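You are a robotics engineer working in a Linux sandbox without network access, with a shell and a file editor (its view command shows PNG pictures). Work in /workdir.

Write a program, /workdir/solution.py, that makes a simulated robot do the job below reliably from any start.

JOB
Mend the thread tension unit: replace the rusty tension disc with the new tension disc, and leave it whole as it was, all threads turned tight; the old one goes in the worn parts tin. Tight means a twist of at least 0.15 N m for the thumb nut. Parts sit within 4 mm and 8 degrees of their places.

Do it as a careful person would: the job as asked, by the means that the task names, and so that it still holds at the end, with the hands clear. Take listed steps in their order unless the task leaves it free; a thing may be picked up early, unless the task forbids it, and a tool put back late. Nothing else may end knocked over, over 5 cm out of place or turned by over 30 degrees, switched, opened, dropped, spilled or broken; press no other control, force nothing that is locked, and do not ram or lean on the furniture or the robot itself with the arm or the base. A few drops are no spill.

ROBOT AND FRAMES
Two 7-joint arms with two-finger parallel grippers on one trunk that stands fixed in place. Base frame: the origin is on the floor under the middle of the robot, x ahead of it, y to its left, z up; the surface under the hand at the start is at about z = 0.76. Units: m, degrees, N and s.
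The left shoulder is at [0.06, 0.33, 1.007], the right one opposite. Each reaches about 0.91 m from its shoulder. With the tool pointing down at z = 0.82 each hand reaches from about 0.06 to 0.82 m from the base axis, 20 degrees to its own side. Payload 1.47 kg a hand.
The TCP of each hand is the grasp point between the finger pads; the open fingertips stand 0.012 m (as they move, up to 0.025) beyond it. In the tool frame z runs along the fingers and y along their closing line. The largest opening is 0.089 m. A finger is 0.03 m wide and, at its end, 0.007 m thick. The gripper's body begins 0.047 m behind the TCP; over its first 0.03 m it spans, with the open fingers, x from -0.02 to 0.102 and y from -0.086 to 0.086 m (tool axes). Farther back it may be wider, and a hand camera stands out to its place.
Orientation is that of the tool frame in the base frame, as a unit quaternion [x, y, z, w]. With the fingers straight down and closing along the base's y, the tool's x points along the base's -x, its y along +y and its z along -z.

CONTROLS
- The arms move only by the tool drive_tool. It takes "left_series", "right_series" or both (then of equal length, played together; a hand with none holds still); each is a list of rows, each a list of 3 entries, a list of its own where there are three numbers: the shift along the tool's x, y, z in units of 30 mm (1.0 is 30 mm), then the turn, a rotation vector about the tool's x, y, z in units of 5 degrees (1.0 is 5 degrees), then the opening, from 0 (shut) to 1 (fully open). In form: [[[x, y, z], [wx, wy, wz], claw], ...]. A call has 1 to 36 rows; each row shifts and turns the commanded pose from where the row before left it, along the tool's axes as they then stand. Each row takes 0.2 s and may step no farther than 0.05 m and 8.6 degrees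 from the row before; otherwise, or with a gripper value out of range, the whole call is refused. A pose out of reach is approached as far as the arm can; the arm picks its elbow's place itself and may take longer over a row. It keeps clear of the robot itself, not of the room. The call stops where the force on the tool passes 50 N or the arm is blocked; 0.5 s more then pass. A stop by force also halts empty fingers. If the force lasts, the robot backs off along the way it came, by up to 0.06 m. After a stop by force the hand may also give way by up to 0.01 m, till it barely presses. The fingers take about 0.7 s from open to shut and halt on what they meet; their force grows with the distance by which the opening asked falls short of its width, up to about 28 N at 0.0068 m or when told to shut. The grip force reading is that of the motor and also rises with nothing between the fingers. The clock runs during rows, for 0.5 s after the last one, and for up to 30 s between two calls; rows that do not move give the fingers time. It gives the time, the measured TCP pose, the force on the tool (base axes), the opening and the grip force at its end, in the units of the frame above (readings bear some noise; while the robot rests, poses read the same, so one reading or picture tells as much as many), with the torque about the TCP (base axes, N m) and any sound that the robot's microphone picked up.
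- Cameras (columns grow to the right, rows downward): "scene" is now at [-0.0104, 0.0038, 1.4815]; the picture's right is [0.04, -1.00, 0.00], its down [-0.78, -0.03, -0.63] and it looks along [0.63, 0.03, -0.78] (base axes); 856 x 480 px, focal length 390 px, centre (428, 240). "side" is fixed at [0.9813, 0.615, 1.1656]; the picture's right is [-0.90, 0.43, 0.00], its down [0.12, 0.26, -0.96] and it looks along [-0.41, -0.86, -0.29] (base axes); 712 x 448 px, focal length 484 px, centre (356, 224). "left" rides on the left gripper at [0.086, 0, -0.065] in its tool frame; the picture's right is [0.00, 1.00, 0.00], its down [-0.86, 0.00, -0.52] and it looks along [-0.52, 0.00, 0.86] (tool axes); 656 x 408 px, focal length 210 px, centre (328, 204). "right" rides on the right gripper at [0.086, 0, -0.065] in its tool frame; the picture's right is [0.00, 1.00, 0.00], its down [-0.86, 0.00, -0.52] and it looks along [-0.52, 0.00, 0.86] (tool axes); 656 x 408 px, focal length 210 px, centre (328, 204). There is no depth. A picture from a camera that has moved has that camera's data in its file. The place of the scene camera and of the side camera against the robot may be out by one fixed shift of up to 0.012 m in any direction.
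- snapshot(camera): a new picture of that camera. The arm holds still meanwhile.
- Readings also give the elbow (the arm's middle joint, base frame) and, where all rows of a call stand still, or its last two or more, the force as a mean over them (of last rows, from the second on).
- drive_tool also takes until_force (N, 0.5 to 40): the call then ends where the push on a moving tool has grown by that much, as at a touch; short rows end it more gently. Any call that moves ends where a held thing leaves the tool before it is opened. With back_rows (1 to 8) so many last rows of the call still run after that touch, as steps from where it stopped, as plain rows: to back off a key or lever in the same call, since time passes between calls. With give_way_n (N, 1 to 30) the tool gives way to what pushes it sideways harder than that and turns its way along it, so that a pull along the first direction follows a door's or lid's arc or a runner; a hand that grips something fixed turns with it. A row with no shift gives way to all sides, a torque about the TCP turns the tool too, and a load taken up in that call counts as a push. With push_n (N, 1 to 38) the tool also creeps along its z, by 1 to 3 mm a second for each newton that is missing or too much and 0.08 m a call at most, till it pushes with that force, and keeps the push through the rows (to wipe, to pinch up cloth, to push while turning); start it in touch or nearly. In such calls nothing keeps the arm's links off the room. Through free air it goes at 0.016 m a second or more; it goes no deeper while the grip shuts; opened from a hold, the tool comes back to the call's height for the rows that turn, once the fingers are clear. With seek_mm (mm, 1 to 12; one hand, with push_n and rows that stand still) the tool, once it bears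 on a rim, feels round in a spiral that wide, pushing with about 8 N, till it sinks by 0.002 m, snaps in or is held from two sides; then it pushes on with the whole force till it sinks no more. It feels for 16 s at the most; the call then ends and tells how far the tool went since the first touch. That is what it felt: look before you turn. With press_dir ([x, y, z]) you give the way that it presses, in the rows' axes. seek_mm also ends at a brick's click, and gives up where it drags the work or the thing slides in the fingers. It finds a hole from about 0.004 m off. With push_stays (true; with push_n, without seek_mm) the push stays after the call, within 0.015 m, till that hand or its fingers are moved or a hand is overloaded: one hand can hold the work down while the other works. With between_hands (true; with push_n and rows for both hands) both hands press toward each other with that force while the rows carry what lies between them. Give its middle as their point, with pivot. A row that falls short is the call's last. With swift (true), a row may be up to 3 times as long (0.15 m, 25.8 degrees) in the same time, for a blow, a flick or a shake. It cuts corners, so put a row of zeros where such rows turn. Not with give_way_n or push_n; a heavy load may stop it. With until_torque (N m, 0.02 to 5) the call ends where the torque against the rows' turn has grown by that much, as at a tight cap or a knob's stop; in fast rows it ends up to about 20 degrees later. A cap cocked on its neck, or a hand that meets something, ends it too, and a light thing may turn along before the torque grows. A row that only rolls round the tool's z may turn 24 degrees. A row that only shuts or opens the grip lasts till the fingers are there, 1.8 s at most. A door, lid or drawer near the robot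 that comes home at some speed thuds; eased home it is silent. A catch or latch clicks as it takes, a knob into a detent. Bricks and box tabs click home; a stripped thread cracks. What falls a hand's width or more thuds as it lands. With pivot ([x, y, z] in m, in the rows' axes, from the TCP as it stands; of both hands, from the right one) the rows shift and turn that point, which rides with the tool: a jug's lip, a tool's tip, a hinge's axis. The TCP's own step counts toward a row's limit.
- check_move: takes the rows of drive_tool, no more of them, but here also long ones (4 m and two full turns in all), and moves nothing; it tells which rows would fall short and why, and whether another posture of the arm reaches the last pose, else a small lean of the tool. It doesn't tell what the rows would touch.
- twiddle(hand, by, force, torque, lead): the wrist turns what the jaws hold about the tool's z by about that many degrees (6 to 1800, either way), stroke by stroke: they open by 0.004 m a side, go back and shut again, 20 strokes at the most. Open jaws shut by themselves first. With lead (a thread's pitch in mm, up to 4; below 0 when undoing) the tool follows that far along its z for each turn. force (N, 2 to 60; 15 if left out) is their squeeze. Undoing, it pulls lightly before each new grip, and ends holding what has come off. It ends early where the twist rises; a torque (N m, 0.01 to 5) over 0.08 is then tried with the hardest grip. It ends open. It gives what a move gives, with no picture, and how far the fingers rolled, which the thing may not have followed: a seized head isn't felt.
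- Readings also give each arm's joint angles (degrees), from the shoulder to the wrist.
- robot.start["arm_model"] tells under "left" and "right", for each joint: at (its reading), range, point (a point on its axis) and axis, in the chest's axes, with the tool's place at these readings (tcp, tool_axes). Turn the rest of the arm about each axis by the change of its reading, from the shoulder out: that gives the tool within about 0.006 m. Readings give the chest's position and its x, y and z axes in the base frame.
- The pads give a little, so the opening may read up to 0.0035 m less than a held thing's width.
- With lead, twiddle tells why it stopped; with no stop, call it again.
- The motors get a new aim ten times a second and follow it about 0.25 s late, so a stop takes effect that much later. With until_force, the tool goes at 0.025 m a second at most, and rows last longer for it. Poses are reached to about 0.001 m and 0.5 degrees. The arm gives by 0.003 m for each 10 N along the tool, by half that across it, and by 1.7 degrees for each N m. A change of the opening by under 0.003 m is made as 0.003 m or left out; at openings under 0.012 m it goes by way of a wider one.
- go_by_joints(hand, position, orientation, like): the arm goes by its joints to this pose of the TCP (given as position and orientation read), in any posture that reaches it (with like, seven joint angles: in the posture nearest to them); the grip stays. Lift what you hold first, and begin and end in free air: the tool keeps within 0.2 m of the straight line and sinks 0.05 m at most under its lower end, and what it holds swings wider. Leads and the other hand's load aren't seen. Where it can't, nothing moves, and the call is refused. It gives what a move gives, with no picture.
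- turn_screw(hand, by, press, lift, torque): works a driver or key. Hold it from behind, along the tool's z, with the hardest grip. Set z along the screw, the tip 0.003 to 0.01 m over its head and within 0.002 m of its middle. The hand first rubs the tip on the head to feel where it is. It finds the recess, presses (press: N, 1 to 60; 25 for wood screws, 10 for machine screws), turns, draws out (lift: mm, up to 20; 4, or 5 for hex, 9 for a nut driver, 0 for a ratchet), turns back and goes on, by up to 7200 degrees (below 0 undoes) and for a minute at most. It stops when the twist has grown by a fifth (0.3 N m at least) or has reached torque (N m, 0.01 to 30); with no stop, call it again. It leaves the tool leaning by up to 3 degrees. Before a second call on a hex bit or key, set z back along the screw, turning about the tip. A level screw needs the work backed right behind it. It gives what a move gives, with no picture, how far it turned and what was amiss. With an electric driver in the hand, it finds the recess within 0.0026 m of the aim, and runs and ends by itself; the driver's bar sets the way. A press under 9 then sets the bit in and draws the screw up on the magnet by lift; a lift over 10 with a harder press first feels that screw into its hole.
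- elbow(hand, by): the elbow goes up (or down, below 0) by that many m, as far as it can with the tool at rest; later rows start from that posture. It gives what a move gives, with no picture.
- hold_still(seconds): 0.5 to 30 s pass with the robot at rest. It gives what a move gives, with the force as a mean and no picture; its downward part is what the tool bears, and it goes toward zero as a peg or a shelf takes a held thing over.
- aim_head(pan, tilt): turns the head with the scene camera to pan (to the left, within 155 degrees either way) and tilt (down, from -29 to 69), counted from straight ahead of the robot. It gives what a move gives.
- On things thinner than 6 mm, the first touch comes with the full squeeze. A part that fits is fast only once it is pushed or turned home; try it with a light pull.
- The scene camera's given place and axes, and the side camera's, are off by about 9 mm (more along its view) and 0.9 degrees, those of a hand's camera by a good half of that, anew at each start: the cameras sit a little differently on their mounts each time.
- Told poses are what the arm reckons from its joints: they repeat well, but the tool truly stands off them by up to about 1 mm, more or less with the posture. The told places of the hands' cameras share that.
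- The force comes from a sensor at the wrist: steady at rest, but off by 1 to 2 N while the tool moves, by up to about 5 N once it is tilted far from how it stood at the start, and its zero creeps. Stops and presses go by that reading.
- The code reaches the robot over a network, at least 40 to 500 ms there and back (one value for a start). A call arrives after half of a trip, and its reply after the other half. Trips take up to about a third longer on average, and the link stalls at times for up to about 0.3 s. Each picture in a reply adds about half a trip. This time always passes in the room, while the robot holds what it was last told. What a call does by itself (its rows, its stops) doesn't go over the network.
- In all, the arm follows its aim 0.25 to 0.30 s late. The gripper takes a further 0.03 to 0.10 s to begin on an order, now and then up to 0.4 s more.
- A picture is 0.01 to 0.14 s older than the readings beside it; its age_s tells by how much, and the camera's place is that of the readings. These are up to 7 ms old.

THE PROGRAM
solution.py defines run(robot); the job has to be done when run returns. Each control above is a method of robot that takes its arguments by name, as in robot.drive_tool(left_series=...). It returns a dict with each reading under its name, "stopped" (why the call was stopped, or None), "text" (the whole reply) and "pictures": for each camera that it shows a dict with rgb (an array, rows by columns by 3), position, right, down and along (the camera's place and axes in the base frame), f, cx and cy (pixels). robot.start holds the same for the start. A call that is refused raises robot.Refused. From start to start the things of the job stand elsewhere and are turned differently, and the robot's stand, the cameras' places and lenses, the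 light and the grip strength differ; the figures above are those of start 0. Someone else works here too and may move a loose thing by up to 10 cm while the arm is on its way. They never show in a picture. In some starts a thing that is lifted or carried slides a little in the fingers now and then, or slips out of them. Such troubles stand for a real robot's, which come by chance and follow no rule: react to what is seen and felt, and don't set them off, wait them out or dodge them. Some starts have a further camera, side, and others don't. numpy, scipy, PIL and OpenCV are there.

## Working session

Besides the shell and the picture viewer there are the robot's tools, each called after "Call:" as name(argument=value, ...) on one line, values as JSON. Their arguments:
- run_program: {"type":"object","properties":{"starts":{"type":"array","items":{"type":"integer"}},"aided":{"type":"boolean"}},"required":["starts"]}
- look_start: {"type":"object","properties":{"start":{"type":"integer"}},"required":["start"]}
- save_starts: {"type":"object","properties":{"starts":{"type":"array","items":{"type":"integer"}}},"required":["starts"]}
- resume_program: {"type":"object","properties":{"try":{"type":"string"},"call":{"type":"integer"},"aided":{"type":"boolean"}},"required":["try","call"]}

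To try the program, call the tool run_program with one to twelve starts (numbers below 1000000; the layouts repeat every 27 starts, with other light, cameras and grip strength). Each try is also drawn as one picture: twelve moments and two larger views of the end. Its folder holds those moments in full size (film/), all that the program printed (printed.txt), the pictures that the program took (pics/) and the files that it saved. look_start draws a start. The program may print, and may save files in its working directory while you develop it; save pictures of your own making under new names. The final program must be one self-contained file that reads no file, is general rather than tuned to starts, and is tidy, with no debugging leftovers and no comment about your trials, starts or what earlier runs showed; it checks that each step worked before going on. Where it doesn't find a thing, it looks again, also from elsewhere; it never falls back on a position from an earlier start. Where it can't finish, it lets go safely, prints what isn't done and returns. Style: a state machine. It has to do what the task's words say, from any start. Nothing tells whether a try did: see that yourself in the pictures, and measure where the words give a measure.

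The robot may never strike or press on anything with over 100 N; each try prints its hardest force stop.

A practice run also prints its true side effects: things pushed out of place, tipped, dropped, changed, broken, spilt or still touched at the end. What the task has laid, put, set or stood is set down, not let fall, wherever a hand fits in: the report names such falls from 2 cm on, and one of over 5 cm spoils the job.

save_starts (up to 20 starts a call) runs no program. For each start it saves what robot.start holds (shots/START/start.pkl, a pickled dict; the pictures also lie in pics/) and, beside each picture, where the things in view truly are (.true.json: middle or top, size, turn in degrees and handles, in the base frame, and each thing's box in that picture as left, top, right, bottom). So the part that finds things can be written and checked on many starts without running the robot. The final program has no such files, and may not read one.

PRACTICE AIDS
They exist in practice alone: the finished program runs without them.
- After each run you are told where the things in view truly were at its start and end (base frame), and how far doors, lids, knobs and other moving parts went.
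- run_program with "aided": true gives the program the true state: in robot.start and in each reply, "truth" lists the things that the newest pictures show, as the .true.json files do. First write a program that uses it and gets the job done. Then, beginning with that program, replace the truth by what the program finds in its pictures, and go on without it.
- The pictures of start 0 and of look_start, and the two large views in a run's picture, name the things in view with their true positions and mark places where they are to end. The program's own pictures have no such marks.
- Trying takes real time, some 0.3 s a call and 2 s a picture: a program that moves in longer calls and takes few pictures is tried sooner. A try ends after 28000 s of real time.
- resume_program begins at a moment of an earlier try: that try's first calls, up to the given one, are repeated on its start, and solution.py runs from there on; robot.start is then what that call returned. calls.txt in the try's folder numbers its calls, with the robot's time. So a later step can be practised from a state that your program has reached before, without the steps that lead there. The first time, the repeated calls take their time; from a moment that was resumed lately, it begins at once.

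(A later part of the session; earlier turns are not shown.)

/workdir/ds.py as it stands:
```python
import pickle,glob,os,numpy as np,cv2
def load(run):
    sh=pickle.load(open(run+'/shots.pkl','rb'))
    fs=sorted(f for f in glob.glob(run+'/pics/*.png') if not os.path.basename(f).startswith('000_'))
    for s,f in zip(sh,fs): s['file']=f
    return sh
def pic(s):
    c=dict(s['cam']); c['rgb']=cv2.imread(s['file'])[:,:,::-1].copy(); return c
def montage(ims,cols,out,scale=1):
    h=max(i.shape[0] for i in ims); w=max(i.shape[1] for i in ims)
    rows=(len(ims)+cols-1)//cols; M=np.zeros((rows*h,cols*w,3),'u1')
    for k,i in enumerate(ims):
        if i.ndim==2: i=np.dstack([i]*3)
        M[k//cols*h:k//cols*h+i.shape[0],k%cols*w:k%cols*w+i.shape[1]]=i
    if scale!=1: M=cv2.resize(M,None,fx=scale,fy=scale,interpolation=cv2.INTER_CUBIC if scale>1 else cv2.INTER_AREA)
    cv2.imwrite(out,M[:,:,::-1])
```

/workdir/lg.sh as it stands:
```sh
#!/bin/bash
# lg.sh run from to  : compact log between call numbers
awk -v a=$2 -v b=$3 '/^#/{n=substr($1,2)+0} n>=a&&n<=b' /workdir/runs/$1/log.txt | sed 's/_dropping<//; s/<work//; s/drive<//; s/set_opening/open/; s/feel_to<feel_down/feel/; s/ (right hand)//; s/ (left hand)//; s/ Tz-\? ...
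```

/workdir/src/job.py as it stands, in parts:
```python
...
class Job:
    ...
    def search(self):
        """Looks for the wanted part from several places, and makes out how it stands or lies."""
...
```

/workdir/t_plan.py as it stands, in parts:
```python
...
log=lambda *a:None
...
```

```bash
cd /workdir; python3 ev.py runs/024* | python3 -c "
import sys,re
t=sys.stdin.read()
t=re.sub(r'\n +\d+ ends (-?\d+\.\d)\d*',r' E\1',t); t=re.sub(r'\n +\d+ LIE',' LIE',t); t=re.sub(r'\n +\d+ recover',' R',t); t=re.sub(r' blk d\d+','',t)
print('\n'.join(l[:130] for l in t.split('\n')))"
```

```text
== 024_start40 Stopped: the new disc is nowhere to be seen. Not done: fit the new disc, fit the pressure disc, fit the spring, fit
  98 old r0.57 e2 c0.60 [-1, 0, -1] tilt 36 true 39 z775 R
  116 old r0.65 e2 c0.60 [0, 1, -1] tilt 36 true 39 z775 R
  141 old r0.89 e0 c0.87 [0, 1, 0] tilt 0 true 180 z764
  170 new r0.89 e0 c0.88 [0, 0, 0] tilt 0 true 0 z764 E2.5 LIE
  196 new r0.43 e14
  202 new r0.64 e6 c0.61 [0, -1, 0] tilt 0 true 180 z764 E-2.0
  228 new r0.71 e0 c0.54 [-1, -1, 0] tilt 0 true 180 z764
  234 new r0.42 e18
  240 new r0.56 e14 c0.66 [0, -1, 0] tilt 0 true 180 z764 E-1.5
  266 new r0.62 e0 c0.63 [0, -2, 0] tilt 0 true 180 z764 E-1.3
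  292 new r0.64 e2 c0.66 [-1, -1, 0] tilt 0 true 180 z764 E-1.8 R
  312 new r0.46 e8 c0.66 [0, -2, 0] tilt 0 true 180 z764 E-1.6
  340 new r0.66 e2 c0.66 [0, -1, 0] tilt 0 true 180 z764 E-1.5
  366 new r0.65 e1 c0.67 [-1, -1, 0] tilt 0 true 180 z764 E-1.4
  394 new r0.63 e1 c0.67 [-1, -1, 0] tilt 0 true 180 z764 E-1.0
  420 new r0.47 e8 c0.65 [-1, 0, 0] tilt 0 true 180 z764 E-2.0
  446 new r0.62 e1 c0.64 [1, 0, 0] tilt 0 true 180 z764 E-1.2
  474 new r0.61 e0 c0.62 [1, 0, 0] tilt 0 true 180 z764 E-1.7 R
  495 new r0.41 e100
  501 new r0.69 e1 c0.67 [0, 0, 0] tilt 0 true 180 z764 E-2.0
  527 new r0.68 e1 c0.63 [0, -1, 0] tilt 0 true 180 z764 E-0.4
  555 new r0.68 e2 c0.63 [0, -1, 0] tilt 0 true 180 z764 E-0.7
  583 new r0.60 e2 c0.61 [-1, -1, 0] tilt 0 true 180 z764 E-1.1
  611 new r0.46 e4 c0.65 [-1, -1, 0] tilt 0 true 180 z764 E-1.9
  637 new r0.61 e3 c0.63 [0, 0, 0] tilt 0 true 180 z764 E-1.7
  663 new r0.64 e0 c0.65 [0, 0, 0] tilt 0 true 180 z764 E-1.0
  691 new r0.58 e4 c0.65 [0, 1, 0] tilt 0 true 180 z764 E-1.9
  719 new r0.68 e2 c0.63 [0, 0, 0] tilt 0 true 180 z764 E-0.5 R
  746 new r0.40 e149
  752 new r0.49 e11 c0.40 [0, -1, 0] tilt 0 true 180 z764
  758 new r0.42 e97
  766 new r0.41 e92
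  772 new r0.47 e208 c0.35 [-200, 66, 15] tilt 90 true 180 z764
  778 new r0.46 e196 c0.34 [-196, 77, 15] tilt 90 true 180 z764
  784 new r0.45 e154
  790 new r0.47 e269 c0.34 [-258, 32, 15] tilt 90 true 180 z764
  796 new r0.47 e221 c0.33 [-212, 45, 15] tilt 90 true 180 z764
  802 new r0.45 e253
  808 new r0.44 e361
  814 new r0.45 e104
== 024_start46 Stopped: the new disc is nowhere to be seen. Not done: fit the new disc, fit the pressure disc, fit the spring, fit
  91 cup r0.82 e1 c0.81 [0, 1, -1] tilt 0 true 0 z764 E2.7 LIE
  117 cup r0.89 e1 c0.79 [-1, 0, -1] tilt 0 true 0 z764 E2.3 LIE R
  139 cup r0.67 e3 c0.65 [-1, 2, -3] tilt 36 true 45 z774 LIE
  165 cup r0.86 e1 c0.76 [1, 1, -1] tilt 0 true 0 z764 E2.1
  189 new r0.81 e1 c0.83 [-2, 1, -1] tilt 0 true 0 z764 E1.4 LIE R
  211 new r0.78 e1 c0.86 [0, 1, -1] tilt 0 true 0 z764 E2.5 LIE
  237 new r0.63 e1 c0.54 [-2, 3, -1] tilt 0 true 180 z764
  243 new r0.49 e190 c0.40 [206, -112, 13] tilt 53 true 180 z764
  249 new r0.46 e155 c0.40 [73, 168, 15] tilt 90 true 180 z764
  261 new r0.47 e75 c0.33 [-6, 80, 15] tilt 90 true 180 z764
  267 new r0.46 e20 c0.38 [9, 7, 15] tilt 72 true 180 z764
  273 new r0.44 e108
  279 new r0.51 e165 c0.33 [72, 171, 15] tilt 72 true 180 z764
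  285 new r0.45 e97
  291 new r0.49 e95 c0.33 [-7, 80, -1] tilt 0 true 180 z764
  297 new r0.44 e15
  303 new r0.60 e21 c0.54 [-2, 0, -1] tilt 0 true 180 z764
  309 new r0.49 e77 c0.33 [-6, 79, 15] tilt 90 true 180 z764
  315 new r0.33 e83
  321 new r0.36 e100
  327 new r0.46 e17 c0.51 [2, -1, -1] tilt 0 true 180 z764
  333 new r0.45 e193
== 024_start47 The tension unit is mended.
  102 new r0.86 e1 c0.83 [-1, 0, 0] tilt 0 true 0 z764 E2.3 LIE
  128 new r0.58 e2 c0.59 [0, 1, 0] tilt 0 true 180 z764 E-1.9
  154 new r0.61 e0 c0.63 [0, 1, 0] tilt 0 true 180 z764 E-2.4
  180 new r0.60 e0 c0.66 [0, 1, 0] tilt 0 true 180 z764 E-1.7
  206 new r0.59 e1 c0.66 [0, 1, 0] tilt 0 true 180 z764 E-2.0 R
  226 new r0.82 e1 c0.81 [0, 0, 0] tilt 0 true 0 z764 E2.5
  250 cup r0.89 e2 c0.82 [-1, 0, 0] tilt 0 true 0 z764 E2.5 LIE
  276 cup r0.81 e2 c0.78 [-1, 0, 0] tilt 0 true 0 z764 E1.5 LIE
  301 cup r0.77 e1 c0.68 [-1, 0, 0] tilt 0 true 0 z764 E2.3 LIE
  326 cup r0.90 e1 c0.79 [-1, 1, 0] tilt 0 true 0 z764 E2.3
  361 nut r0.88 e2 c0.81 [0, 0, 0] tilt 0 true 0 z767 E1.6 LIE
  387 nut r0.85 e1 c0.81 [0, 0, 0] tilt 0 true 0 z767 E1.7 LIE
  415 nut r0.82 e1 c0.81 [0, 1, -1] tilt 90 true 90 z773 E0.3 LIE
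  441 nut r0.86 e0 c0.81 [0, -1, 0] tilt 0 true 180 z767 E-0.7
  467 nut r0.81 e1 c0.83 [0, -1, -1] tilt 90 true 90 z773 E0.5 R
  490 nut r0.89 e1 c0.76 [0, 0, 0] tilt 0 true 180 z767 E-0.4
  516 nut r0.87 e1 c0.79 [0, 0, 0] tilt 0 true 180 z767 E-0.9
  542 nut r0.75 e1 c0.79 [0, -1, 0] tilt 90 true 90 z772 E0.5
  568 nut r0.86 e0 c0.83 [0, 1, 0] tilt 0 true 0 z767 E1.9
== 024_start49 Stopped: the new disc is nowhere to be seen. Not done: fit the new disc, fit the pressure disc, fit the spring, fit
  106 new r0.86 e0 c0.86 [-1, 0, 0] tilt 0 true 0 z764 E1.9 LIE R
  131 new r0.49 e109 c0.41 [37, 114, 16] tilt 90 true 180 z764
  137 new r0.49 e99 c0.41 [31, 113, 16] tilt 90 true 180 z764
  143 new r0.43 e148
  149 new r0.50 e5 c0.68 [-1, 0, 0] tilt 0 true 180 z764 E-1.9
  175 new r0.51 e84 c0.34 [-80, 54, 16] tilt 90 true 180 z764
  181 new r0.49 e76 c0.43 [8, 84, 16] tilt 90 true 180 z764
  187 new r0.48 e130 c0.36 [-132, 131, 16] tilt 90 true 180 z764
  199 new r0.55 e9 c0.61 [-1, 1, 0] tilt 0 true 180 z764 E-1.8
  225 new r0.62 e2 c0.66 [0, 1, 0] tilt 0 true 180 z764 E-2.3
  253 new r0.58 e9 c0.68 [-1, 1, 0] tilt 0 true 180 z764 E-1.9 R
  281 new r0.54 e9 c0.69 [-1, 1, 0] tilt 0 true 180 z764 E-2.0
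  309 new r0.59 e9 c0.68 [0, 1, 0] tilt 0 true 180 z764 E-2.2 R
  337 new r0.75 e1 c0.74 [0, 0, 0] tilt 0 true 180 z764 E-1.4 R
  358 new r0.51 e103 c0.42 [-11, 112, 16] tilt 90 true 180 z764
  364 new r0.49 e111 c0.40 [11, 125, 16] tilt 90 true 180 z764
  370 new r0.46 e107 c0.38 [109, 66, 11] tilt 36 true 180 z764
  382 new r0.48 e107 c0.34 [-100, 81, 16] tilt 90 true 180 z764
  388 new r0.44 e114
  394 new r0.49 e102 c0.34 [-98, 86, 16] tilt 90 true 180 z764
  400 new r0.41 e117
  406 new r0.45 e137 c0.42 [-71, 148, 16] tilt 72 true 180 z764
  412 new r0.45 e153
  418 new r0.50 e125 c0.34 [-115, 74, 16] tilt 90 true 180 z764
  424 new r0.42 e153
  430 new r0.50 e175 c0.42 [39, -171, 16] tilt 90 true 180 z764
  436 new r0.41 e189
  442 new r0.46 e192 c0.29 [110, -186, 16] tilt 90 true 180 z764
  448 new r0.46 e166 c0.25 [126, -147, 14] tilt 53 true 180 z764
  454 new r0.41 e156
== 024_start51 The tension unit is mended.
  104 new r0.88 e0 c0.83 [-1, 0, 0] tilt 0 true 0 z764 E2.1 LIE
  130 new r0.52 e3 c0.60 [-1, -2, 0] tilt 0 true 180 z764 E1.1 R
  148 new r0.70 e1 c0.58 [0, 1, 0] tilt 0 true 180 z764 E-0.3
  174 new r0.56 e2 c0.64 [0, -1, 0] tilt 0 true 180 z764 E-1.2
  200 new r0.55 e1 c0.72 [0, 1, 0] tilt 0 true 180 z764 E-1.1
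  226 new r0.51 e29 c0.41 [-2, 29, 16] tilt 90 true 180 z764
  232 new r0.49 e5 c0.59 [0, -1, 0] tilt 0 true 180 z764 E-0.3
  257 new r0.63 e1 c0.70 [0, 0, 0] tilt 0 true 180 z764 E-1.1 R
  282 new r0.53 e9 c0.63 [0, -1, 0] tilt 0 true 180 z764 E-0.0 R R R
  339 new r0.86 e1 c0.84 [0, 0, 0] tilt 0 true 0 z764 E2.4
  362 cup r0.95 e1 c0.86 [0, 0, 0] tilt 0 true 0 z764 E2.7 LIE
  390 cup r0.88 e1 c0.82 [-1, 1, 0] tilt 0 true 0 z764 E2.3 LIE
  416 cup r0.91 e1 c0.88 [0, -1, 0] tilt 0 true 0 z764 E1.5 LIE
  444 cup r0.89 e1 c0.83 [0, -1, 0] tilt 0 true 0 z764 E1.7
  481 nut r0.85 e2 c0.82 [-1, -1, 0] tilt 0 true 0 z767 E1.2 LIE R
  501 nut r0.91 e1 c0.84 [0, 1, 0] tilt 0 true 0 z767 E2.0 LIE R
  527 nut r0.91 e0 c0.87 [0, 0, 0] tilt 0 true 180 z767 E-0.9
  553 nut r0.81 e1 c0.76 [0, -1, -1] tilt 90 true 90 z773 E0.5
  579 nut r0.90 e2 c0.84 [-1, -1, 0] tilt 0 true 0 z767 E1.7
== 024_start52 Stopped: too many steps have failed. Not done: fit the thumb nut, tighten the thumb nut.
  106 new r0.88 e0 c0.90 [0, 1, 1] tilt 0 true 0 z764 E2.4 LIE
  136 new r0.61 e1 c0.60 [1, 0, 1] tilt 0 true 180 z764 E-0.1 R R R R R R R R R R R R R R R R R R R R
  612 new r0.68 e1 c0.62 [0, 1, 1] tilt 0 true 180 z764 E-1.9
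  638 new r0.65 e2 c0.67 [3, 0, 1] tilt 0 true 180 z764 E-1.6
  664 new r0.72 e1 c0.62 [1, 1, 1] tilt 0 true 180 z764 E-1.8
  690 new r0.64 e0 c0.72 [1, 0, 1] tilt 0 true 180 z764 E-1.4
  717 new r0.69 e0 c0.74 [0, 0, 1] tilt 0 true 180 z764 E0.2 R R R
  797 cup r0.88 e1 c0.75 [2, -1, 1] tilt 0 true 0 z764 E2.0 LIE
  823 cup r0.87 e1 c0.79 [0, 1, 1] tilt 0 true 0 z764 E2.6 LIE
  849 cup r0.83 e0 c0.81 [0, 1, 1] tilt 0 true 0 z764 E2.6 LIE
  875 cup r0.86 e1 c0.80 [1, -1, 1] tilt 0 true 0 z764 E1.3
  910 nut r0.84 e2 c0.79 [0, 1, 1] tilt 0 true 0 z767 E2.0 LIE R
  936 nut r0.80 e1 c0.83 [0, 1, 1] tilt 0 true 0 z767 E1.9 LIE R
```

```bash
cd /workdir; ./lg.sh 024_start47 108 122 200 | grep -v ' snap '; echo; ./lg.sh 024_start47 134 148 200 | grep -v ' snap '; echo;  ./lg.sh 024_start47 212 220 200 | grep -v ' snap '; for s in 40 46 49 51; do grep -A1 -B1 "left the tool" runs/024_start$s/log.txt | grep -v '^--' | sed 's/<work//; s/drive<//' | cut -c1-250 | grep -A1 "left the" | cut -c1-260 | head -6; done
```

```text
   close new disc 0.8331413173695342 [ 0.535  -0.1464  0.7639] [0. 0. 1.]
   ends 2.3755631553418155
   LIE
#109 200s move<go<travel<hover r [554.9, -199.1, 873.4] ln-9.9,26.9 yw110 j60 F[-0.1, 0.1, -0.1] w52.8/0  
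#110 201s move<go<grasp r [538.1, -153.7, 821.8] ln-9.9,26.9 yw110 j60 F[-0.2, -0.1, -0.2] w52.8/0  
#111 204s feel_to<descend<grasp r [537.3, -152.8, 787.0] ln-9.9,26.9 yw110 j58 F[-0.4, -0.4, 0.6] w52.8/0 STOP 9: force 
#112 206s open<grasp r [538.1, -153.0, 789.1] ln-9.8,27.0 yw110 j58 F[0.1, -0.3, 3.4] w38.0/27  new[536, -146, 764] y111 t1
#113 207s lift<rise<lift_clear<grasp r [537.0, -153.2, 872.8] ln-9.9,26.9 yw110 j63 F[-0.4, -0.2, -0.8] w38.0/28  new[535, -146, 848] y111 t1
#114 214s move<go<travel<hover r [523.2, -248.0, 872.8] ln-0.2,0.0 yw-90 j-76 F[0.1, -0.3, -0.4] w38.0/28  new[523, -242, 847] y-89 t30
#116 218s move<go<put_aside r [522.0, -248.1, 872.2] ln-0.0,53.8 yw-90 j-140 F[-1.2, -0.5, -0.6] Tz-0.18 w38.0/27  new[522, -222, 869] y85 t100
#117 219s move<go<set_down<put_aside r [523.2, -248.3, 807.1] ln0.1,53.8 yw-90 j-145 F[-1.2, -0.4, -0.4] Tz-0.17 w38.0/28  new[523, -222, 804] y85 t100
#118 222s feel<set_down<put_aside r [523.1, -248.3, 783.5] ln-0.0,53.7 yw-90 j-147 F[-0.7, -0.4, -0.1] Tz-0.12 w38.0/28 STOP 8: force new[523, -222, 780] y85 t100
#119 223s feel<set_down<put_aside r [522.8, -248.3, 783.5] ln0.0,53.8 yw-90 j-147 F[-1.3, 0.7, 1.8] Tz-0.18 w38.0/28 STOP 2: force 
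#120 224s open<let_go<put_aside r [522.8, -248.3, 783.7] ln0.2,53.8 yw-90 j-147 F[-0.9, -0.4, 1.0] Tz-0.15 w51.2/0  new[523, -246, 764] y83 t180
#121 226s lift<rise<lift_clear<let_go r [522.3, -247.7, 872.3] ln0.0,53.9 yw-90 j-140 F[-1.3, -0.5, -0.1] Tz-0.19 w51.2/0  
#122 229s move<go<lift_clear<let_go r [523.4, -248.3, 873.4] ln0.1,-0.2 yw-90 j-76 F[0.5, 0.2, -0.1] w51.2/0  

   close new disc 0.5892456470785647 [ 0.523  -0.2454  0.7639] [0. 0. 1.]
   ends -1.9759636964589866
#135 258s move<go<travel<hover r [533.0, -300.9, 872.9] ln-4.9,28.2 yw100 j59 F[-0.6, 0.3, -0.3] w52.8/0  
#136 260s move<go<grasp r [524.0, -252.6, 822.0] ln-5.0,28.2 yw100 j60 F[-0.2, 0.2, 0.1] w52.8/0  
#137 262s feel_to<descend<grasp r [523.5, -251.8, 786.9] ln-4.9,28.1 yw100 j59 F[-0.2, 0.1, 0.0] w52.8/0 STOP 9: force 
#138 263s open<grasp r [524.0, -252.1, 788.7] ln-5.0,28.2 yw100 j59 F[-1.9, 0.2, 4.8] w38.8/27  
#139 265s lift<rise<lift_clear<grasp r [523.8, -252.3, 873.2] ln-5.0,28.2 yw100 j62 F[-0.2, 0.2, -0.6] w38.8/28  new[523, -246, 848] y84 t180
#140 272s move<go<travel<hover r [523.1, -249.0, 872.8] ln-0.1,0.1 yw-90 j-71 F[0.2, 0.1, -0.4] w38.8/28  new[523, -242, 849] y-109 t150
#142 275s move<go<put_aside r [522.8, -248.9, 872.5] ln0.0,53.9 yw-90 j-125 F[-1.2, -0.2, -0.6] Tz-0.18 w38.8/28  new[523, -224, 871] y149 t80
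#143 277s move<go<set_down<put_aside r [523.6, -249.1, 808.5] ln-0.0,53.8 yw-90 j-129 F[-1.1, -0.2, -0.5] Tz-0.15 w38.8/28  new[523, -224, 807] y150 t80
#144 280s feel<set_down<put_aside r [523.6, -249.6, 783.8] ln-0.0,53.8 yw-90 j-130 F[-0.8, -0.2, -0.6] Tz-0.14 w38.8/28 STOP 9: force new[524, -224, 782] y150 t80
#145 281s feel<set_down<put_aside r [523.5, -248.7, 783.6] ln0.0,53.8 yw-90 j-130 F[-1.3, -0.1, -0.7] Tz-0.19 w38.8/28 STOP 2: force new[524, -223, 782] y150 t80
#146 282s open<let_go<put_aside r [523.5, -248.7, 783.6] ln0.0,53.8 yw-90 j-130 F[-1.2, 0.0, -0.3] Tz-0.17 w51.6/0  new[527, -200, 764] y-106 t180
#147 283s lift<rise<lift_clear<let_go r [522.7, -249.2, 872.6] ln-0.0,53.8 yw-90 j-125 F[-1.3, 0.3, -0.6] Tz-0.18 w51.6/0  
#148 288s move<go<lift_clear<let_go r [523.1, -248.9, 872.5] ln-0.1,-0.2 yw-90 j-70 F[0.3, 0.2, -0.2] w51.6/0  

   close new disc 0.6584680719234965 [ 0.53   -0.1984  0.7639] [0. 0. 1.]
   ends -2.081647115235689
#213 431s move<go<travel<hover r [511.2, -145.2, 873.3] ln9.8,-27.2 yw-70 j-37 F[0.8, 0.7, 0.0] w52.8/0  
#214 432s move<go<grasp r [527.8, -192.3, 821.9] ln9.7,-27.1 yw-70 j-37 F[0.7, 0.4, 0.1] w52.8/0  
#215 435s feel_to<descend<grasp r [527.5, -191.5, 786.9] ln9.8,-27.1 yw-70 j-34 F[0.6, 0.6, 0.2] w52.8/0 STOP 9: force 
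#216 437s open<grasp r [527.4, -190.4, 788.8] ln9.9,-27.1 yw-70 j-35 F[-0.1, 0.9, 4.2] w39.2/28  
#217 438s lift<rise<lift_clear<grasp r [527.4, -191.8, 872.8] ln9.8,-27.0 yw-70 j-41 F[0.7, 0.5, -0.3] w38.8/28  new[530, -200, 848] y-3 t179
#218 440s move<go<travel<hover r [522.7, -246.8, 874.2] ln0.3,0.3 yw-90 j-42 F[0.4, 0.9, 0.2] w0.0/18 STOP 7: the held thing left the tool new[522, -223, 764] y-8
#219 442s rest<recover r [522.8, -246.8, 874.2] ln0.2,0.2 yw-90 j-42 F[0.5, 0.7, -0.2] w0.0/18  
#220 443s open<let_go<recover r [522.7, -246.8, 874.2] ln0.2,0.2 yw-90 j-42 F[0.5, 0.6, -0.2] w51.2/0  
#90 155s move<go<travel<hover r [573.5, 80.3, 872.6] ln-0.2,0.1 yw-35 j-101 F[-0.1, 0.0, -0.2] Tz0.00 w0.0/22 STOP 4 (right hand): the held thing left the tool old[596, 20, 775] y-83 t39 tin[577, 84, 771] y-116 t0
#91 156s rest<recover r [573.6, 80.2, 872.7] ln-0.2,0.2 yw-35 j-101 F[0.0, 0.0, -0.1] Tz0.00 w0.0/22  
--
#131 221s move<go<set_down<put_aside r [701.9, -238.0, 814.3] ln23.8,-28.1 yw130 j84 F[0.4, 0.2, 0.1] Tz-0.06 w0.0/22 STOP 2 (right hand): the held thing left the tool old[625, -167, 766] y-176 t173
#132 222s rest<recover r [701.9, -238.1, 814.4] ln23.7,-28.2 yw130 j84 F[0.4, 0.2, 0.2] Tz-0.06 w0.0/23  old[625, -169, 764] y-176 t180
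--
#83 147s move<go<travel<hover r [627.5, -298.7, 872.1] ln0.2,-0.1 yw-50 j-126 F[0.1, -0.7, 0.0] Tz0.00 w0.0/21 STOP 4 (right hand): the held thing left the tool cup[626, -307, 765] y-55 t1
#84 148s rest<recover r [627.5, -298.4, 872.1] ln0.3,-0.1 yw-50 j-126 F[0.4, -0.5, 0.0] Tz0.00 w0.0/20  cup[626, -307, 764] y-55 t0
--
#131 224s move<go<put_aside r [624.5, -317.3, 872.6] ln4.6,25.3 yw-100 j-99 F[0.0, -0.4, 0.0] Tz0.00 w0.0/21 STOP 6 (right hand): the held thing left the tool cup[651, -186, 774] y164 t45
#132 226s rest<recover r [624.5, -317.4, 872.6] ln4.5,25.2 yw-100 j-99 F[-0.3, -0.6, 0.0] Tz-0.01 w0.0/21  
--
#122 250s move<go<put_aside r [690.7, -311.3, 874.3] ln9.6,53.0 yw-100 j-120 F[0.4, 0.4, 0.7] Tz0.10 w0.0/20 STOP 14 (right hand): the held thing left the tool new[697, -331, 767] y169 t175
#123 251s rest<recover r [690.7, -311.3, 874.4] ln9.5,53.0 yw-100 j-120 F[0.2, 0.1, 0.5] Tz0.07 w0.0/20  new[697, -331, 764] y169 t180
--
#271 608s feel_to<feel_down<set_down<put_aside r [675.8, -290.6, 787.3] ln53.0,-9.4 yw170 j77 F[0.3, 0.3, 0.8] Tz-0.11 w0.0/17 STOP 6 (right hand): the held thing left the tool new[730, -294, 764] y-133 t180
#272 609s rest<recover r [675.8, -290.6, 787.3] ln53.0,-9.4 yw170 j77 F[0.1, 0.4, 0.9] Tz-0.13 w0.0/21  
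--
#272 526s move<go<set_down<put_aside r [537.4, -226.0, 807.3] ln0.1,53.8 yw-90 j-82 F[-0.4, 0.6, 0.7] Tz-0.06 w0.0/23 stops so far: 1 STOP 2 (right hand): the held thing left the tool new[542, -162, 764] y58 t180
#273 527s rest<recover r [537.3, -226.0, 807.6] ln-0.1,53.8 yw-89 j-82 F[-0.4, 0.5, 0.6] Tz-0.06 w0.0/23 stops so far: 1 
--
#331 687s move<go<travel<hover r [536.3, -207.8, 872.4] ln0.2,0.2 yw-20 j-112 F[-0.1, 0.2, 0.6] Tz0.00 w2.8/3 stops so far: 1 STOP 6 (right hand): the held thing left the tool new[546, -193, 765] y-111 t3
#332 688s rest<recover r [536.3, -207.5, 872.4] ln0.0,0.2 yw-20 j-112 F[0.2, 0.2, 0.2] Tz0.00 w0.0/22 stops so far: 1 new[546, -193, 764] y-111 t0
--
```

```bash
cd /workdir; cat src/x_tip.py; cat > /tmp/a.py <<'E'
import re,glob,numpy as np,sys
def tl(w): return np.sqrt(55**2-((w-18)/2)**2)-29.7
rows=[]
for f in sorted(glob.glob('runs/0[12]*/log.txt')):
    L=open(f).read().replace('_dropping<','').split('\n')
    for i,l in enumerate(L):
        m=re.search(r'set_opening<grasp\S* [lr] \[(\S+), (\S+), (\S+)\] ln(\S+),(\S+) yw\S+ j\S+ F\[(\S+), (\S+), (\S+)\] \S+ w([\d.]+)',l)
        if m:
            x,y,z,a,b,fx,fy,fz,w=map(float,m.groups()); s=np.hypot(*np.radians([a,b]))
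            if s>0.08 and z<795 and w>10:
                p=np.degrees(np.arcsin(min(s,1))); rows.append((round(p),round(z-760-tl(w)*np.cos(np.radians(p)),1),fz,w,f[5:-8]))
rows.sort()
from itertools import groupby
for k,g in groupby(rows,lambda r:r[0]): print(k,[(float(r[1]),r[2],round(r[3])) for r in list(g)[:10]])
E
python3 /tmp/a.py; sed -n 1,40p t_plan.py
```

```text
def run(robot):
    a=Arm(robot,'right'); a.opening=0.02
    J=lambda: np.round(a.reading('joint angles')).astype(int).tolist()
    a.move([0.36,-0.46,1.08],-45,0); a.raise_elbow(); log('ready',J())
    for p in ([0.5,-0.3],[0.68,-0.33]):
        for rel in (-180,-140,-100,-220,-260):
            P=np.r_[p,0.9]
            y=a.yaw_for(P,wrap(a.wrist_at(P,a.bearing(P)+rel)))
            a.move(P,y,0); j0=J(); t=a.reply['time_s']
            s=a.move(P,y,-65); j1=J(); e=np.linalg.norm(a.measured()[0]-P); pt=a.pitch
            a.lift(0.85); j2=J(); el=a.reading('elbow'); a.lift(0.9)
            a.move(P,None,0)
            log('RES',p,rel,j0,j1,j2,'back',J(),'%.3f %.0f'%(e,pt),s,'elb z',el[2],'%.0fs'%(a.reply['time_s']-t),'yaw',round(y),round(a.yaw))
8 [(2.8, -0.1, 39), (2.8, 0.3, 40), (2.9, 0.5, 40), (3.1, 0.1, 14), (3.4, 0.3, 14), (3.4, 1.9, 39), (3.5, 0.0, 14), (4.1, -0.3, 14), (6.5, 0.0, 28), (6.6, -0.2, 25)]
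16 [(3.8, 0.0, 40), (4.4, 1.1, 40), (4.5, 0.0, 32), (4.6, 2.3, 32), (4.8, 0.2, 25), (4.9, 0.6, 40), (5.4, 2.5, 40), (5.6, 0.0, 40), (6.0, 0.0, 39), (8.8, -0.3, 32)]
30 [(6.9, 2.5, 32), (6.9, 2.6, 31), (7.0, 3.4, 40), (7.1, 3.9, 40), (7.2, 3.0, 39), (7.2, 3.9, 40), (7.3, 1.0, 26), (7.3, 4.0, 40), (7.3, 4.0, 40), (7.4, 2.0, 25)]
"offline: plan discard and new-disc grips on every layout"
import sys,pickle,glob,os,time
sys.path.insert(0,'/workdir')
from ds import *
exec(''.join(open('/workdir/src/%s.py'%n).read() for n in ('head','vision','arm','job')))
log=lambda *a:None
seen=set()
for r in sorted(glob.glob('runs/01[378]*')+glob.glob('runs/02[12]*')):
    s=int(r.split('start')[1])
    if not os.path.exists(r+'/shots.pkl') or s%27 in seen: continue
    sh=load(r)
    class R:
        start=pickle.load(open('shots/%d/start.pkl'%(s if s<40 else s%27),'rb')); Refused=KeyError
    job=Job(R); job.park=lambda a:None; job.head_views=lambda:[View(pic(sh[0]))]
    try: job.survey()
    except GiveUp: continue
    seen.add(s%27); T={}
    for y in sh[:8]: T={**y['truth'],**T}
    ov,rough=job.overview; shift=np.r_[T['blk']['centre'][:2],TABLE]-rough[:3]; ov.eye=ov.eye+shift
    job.boxes={BLOCK:rough+[*shift,0],TIN:job.boxes[TIN]+[*shift,0]}; job.places={NEW:job.places[NEW]+shift}; job.map=TableMap(ov,job.stud)
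    tin=job.boxes[TIN]; t=time.time()
    g=job.best_grip(OLD,job.above(tin,TIN.floor+OLD.clearance),yaws=np.degrees(tin[3])+np.r_[70:111:10,250:291:10])
    job.wanted=NEW; h=job.plan_grasp(); t=time.time()-t
    f=lambda g,p:'pitch %d wrist %d reach %d cost %.0f'%(g.pitch,job.arm.wrist_at(g.point,g.yaw),1000*job.arm.reach_margin(g.point,tool_rotation(g.yaw,g.pitch).apply(UP)),job.crowding(*(g.point+tool_rotation(g.yaw,g.pitch).apply(e) for e in hand_outline(p.diameter+FINGER_GAP)),p))
    print(s%27,job.arm.side[0],'tin: off %d'%((g.yaw-np.degrees(tin[3]))%180-90),f(g,OLD),'| new:',f(h,NEW),'%.1fs'%t,flush=True)
```

```bash
cd /workdir && ls && cat build.sh && wc -l src/*.py && cat src/head.py
```

```text
__pycache__
build.sh
colstat.py
crop.py
drops.py
ds.py
e1.py
e2.py
e3.py
e4.py
e5.py
e6.py
ed.py
ev.py
lg.sh
lib0.py
mounts.pkl
pics
runs
shots
slides.py
solution.py
src
start0
summ.py
t1.py
t_blk.py
t_box.py
t_box2.py
t_box3.py
t_cal.py
t_cal2.py
t_chk.py
t_dim.py
t_err.py
t_find.py
t_flip.py
t_held.py
t_joint.py
t_loc.py
t_loc2.py
t_ly.py
t_map.py
t_nut.py
t_nut2.py
t_plan.py
t_pose.py
t_scene.py
t_scene2.py
t_scene3.py
t_sel.py
t_shed.py
t_tin.py
t_tin2.py
t_tin3.py
trip.py
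vz.py
#!/bin/bash
# dev build: ./build.sh dev [extra files]; final: ./build.sh
cd /workdir
if [ "$1" = dev ]; then shift; cat src/head.py src/vision.py src/arm.py src/job.py "$@" src/dev.py > solution.py
else cat src/head.py src/vision.py src/arm.py src/job.py | grep -v '^ *log(' > solution.py; fi
python3 -c "compile(open('solution.py').read(),'s','exec')"; python3 -m pyflakes solution.py 2>/dev/null; wc -l solution.py
   153 src/aided.py
   358 src/aided_build.py
   210 src/arm.py
    48 src/dev.py
    22 src/drop_test.py
    16 src/flip_test.py
   102 src/head.py
   750 src/job.py
    11 src/probe_test.py
    31 src/toss_test.py
   409 src/vision.py
    14 src/x_tip.py
  2124 total
"""Mends the thread tension unit: swaps the rusty disc for the new one and screws the unit tight.

The head camera gives a rough map of the table. The working hand's camera, calibrated on the unit
itself, measures each thing just before it is handled. Every step is checked by sight or by touch.
"""
from contextlib import suppress
from dataclasses import dataclass
from enum import Enum, auto
from itertools import product

import cv2
import numpy as np
from scipy import ndimage
from scipy.optimize import least_squares
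from scipy.spatial.transform import Rotation

UP = np.array([0.0, 0.0, 1.0])


@dataclass(frozen=True)
class Part:
    """A round part. rim is the span of its widest section above its underside, seat the height of
    its underside in the unit, clearance that of the fingertips above its underside in a grip,
    squeeze the opening asked of the fingers to hold it, and hub its diameter below the rim. ends
    gives the radius and height of a round edge that shows when it is upright, and when upside down."""
    name: str
    colour: str
    diameter: float
    height: float
    rim: tuple
    seat: float
    clearance: float
    squeeze: float = 0.0
    hub: float = 0.0
    ends: tuple = ()


@dataclass(frozen=True)
class Box:
    """A rectangular thing; rim is the span of its side walls above the table, floor the height at
    which something rests on or in it."""
    name: str
    colour: str
    length: float
    width: float
    rim: tuple
    floor: float

    @property
    def hollow(self):
        return self.floor < self.rim[0]


@dataclass
class Grip:
    """A pose of the hand: the place of the TCP, its yaw and its pitch."""
    point: np.ndarray
    yaw: float
    pitch: float

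    def likeness(self, other):
        """From 0 to 1: how nearly the fingers take the same place in both grips."""
        apart = [*(self.point - other.point) / 0.008, np.sin(np.radians(self.yaw - other.yaw)) / 0.4,
                 (self.pitch - other.pitch) / 15]
        return np.exp(-np.sum(np.square(apart)))


DOME, DISH = (0.003, 0.01), (0.003, 0.0037)
OLD = Part('rusty disc', 'rust', 0.0393, 0.008, (0.001, 0.0085), 0.031, 0.0015)
NEW = Part('new disc', 'steel', 0.0393, 0.008, (0.001, 0.0085), 0.031, 0.002, ends=(DOME, DISH))
CUP = Part('pressure disc', 'brass', 0.0305, 0.008, (0.003, 0.0097), 0.039, 0.0025, ends=(DISH, DOME))
SPRING = Part('spring', 'coil', 0.0133, 0.021, (0.001, 0.022), 0.042, 0.008, squeeze=0.009)
NUT = Part('thumb nut', 'black', 0.0245, 0.015, (0.0057, 0.0153), 0.063, 0.0025, hub=0.017,
           ends=((0.0113, 0.015), (0.0075, 0.015)))
BLOCK = Box('tension block', 'blue', 0.095, 0.071, (0.004, 0.0196), 0.02)
TIN = Box('worn parts tin', 'red', 0.094, 0.073, (0.007, 0.0215), 0.004)
MENDED = [NEW, CUP, SPRING, NUT]

TABLE = 0.76
STUD_TOP = 0.072
EYELET = (0.04, 0.025, 0.042)
THREAD_PITCH = 0.001
THREAD_LENGTH = 0.006
TWIST = 0.3
CARRY = 0.113
BERTH = 0.13
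PROBE_OPENING = 0.011
STROKE = 320
EASY_WRIST = -110
LEANS = (0, 8, -8, 16, -16, 24, -24, 32, -32)
LOWEST_PITCH = -70
FINGER_GAP = 0.014
MOST_STEPS = 120

OPEN = 0.0887
COMPLIANCE = np.array([0.00015, 0.00015, 0.0003])

# Hue as the log ratios red/green and green/blue against the table: their middles and spreads.
HUES = {'blue': (-0.14, -0.11, 0.06, 0.06), 'red': (0.8, 0.07, 0.8, 0.12),
        'rust': (0.49, 0.38, 0.13, 0.13), 'brass': (0.19, 0.88, 0.17, 0.48),
        'steel': (0.01, 0.04, 0.08, 0.1), 'coil': (0.01, 0.03, 0.1, 0.12),
        'black': (0.01, 0.02, 0.1, 0.12), 'table': (0.0, 0.0, 0.08, 0.08)}
```

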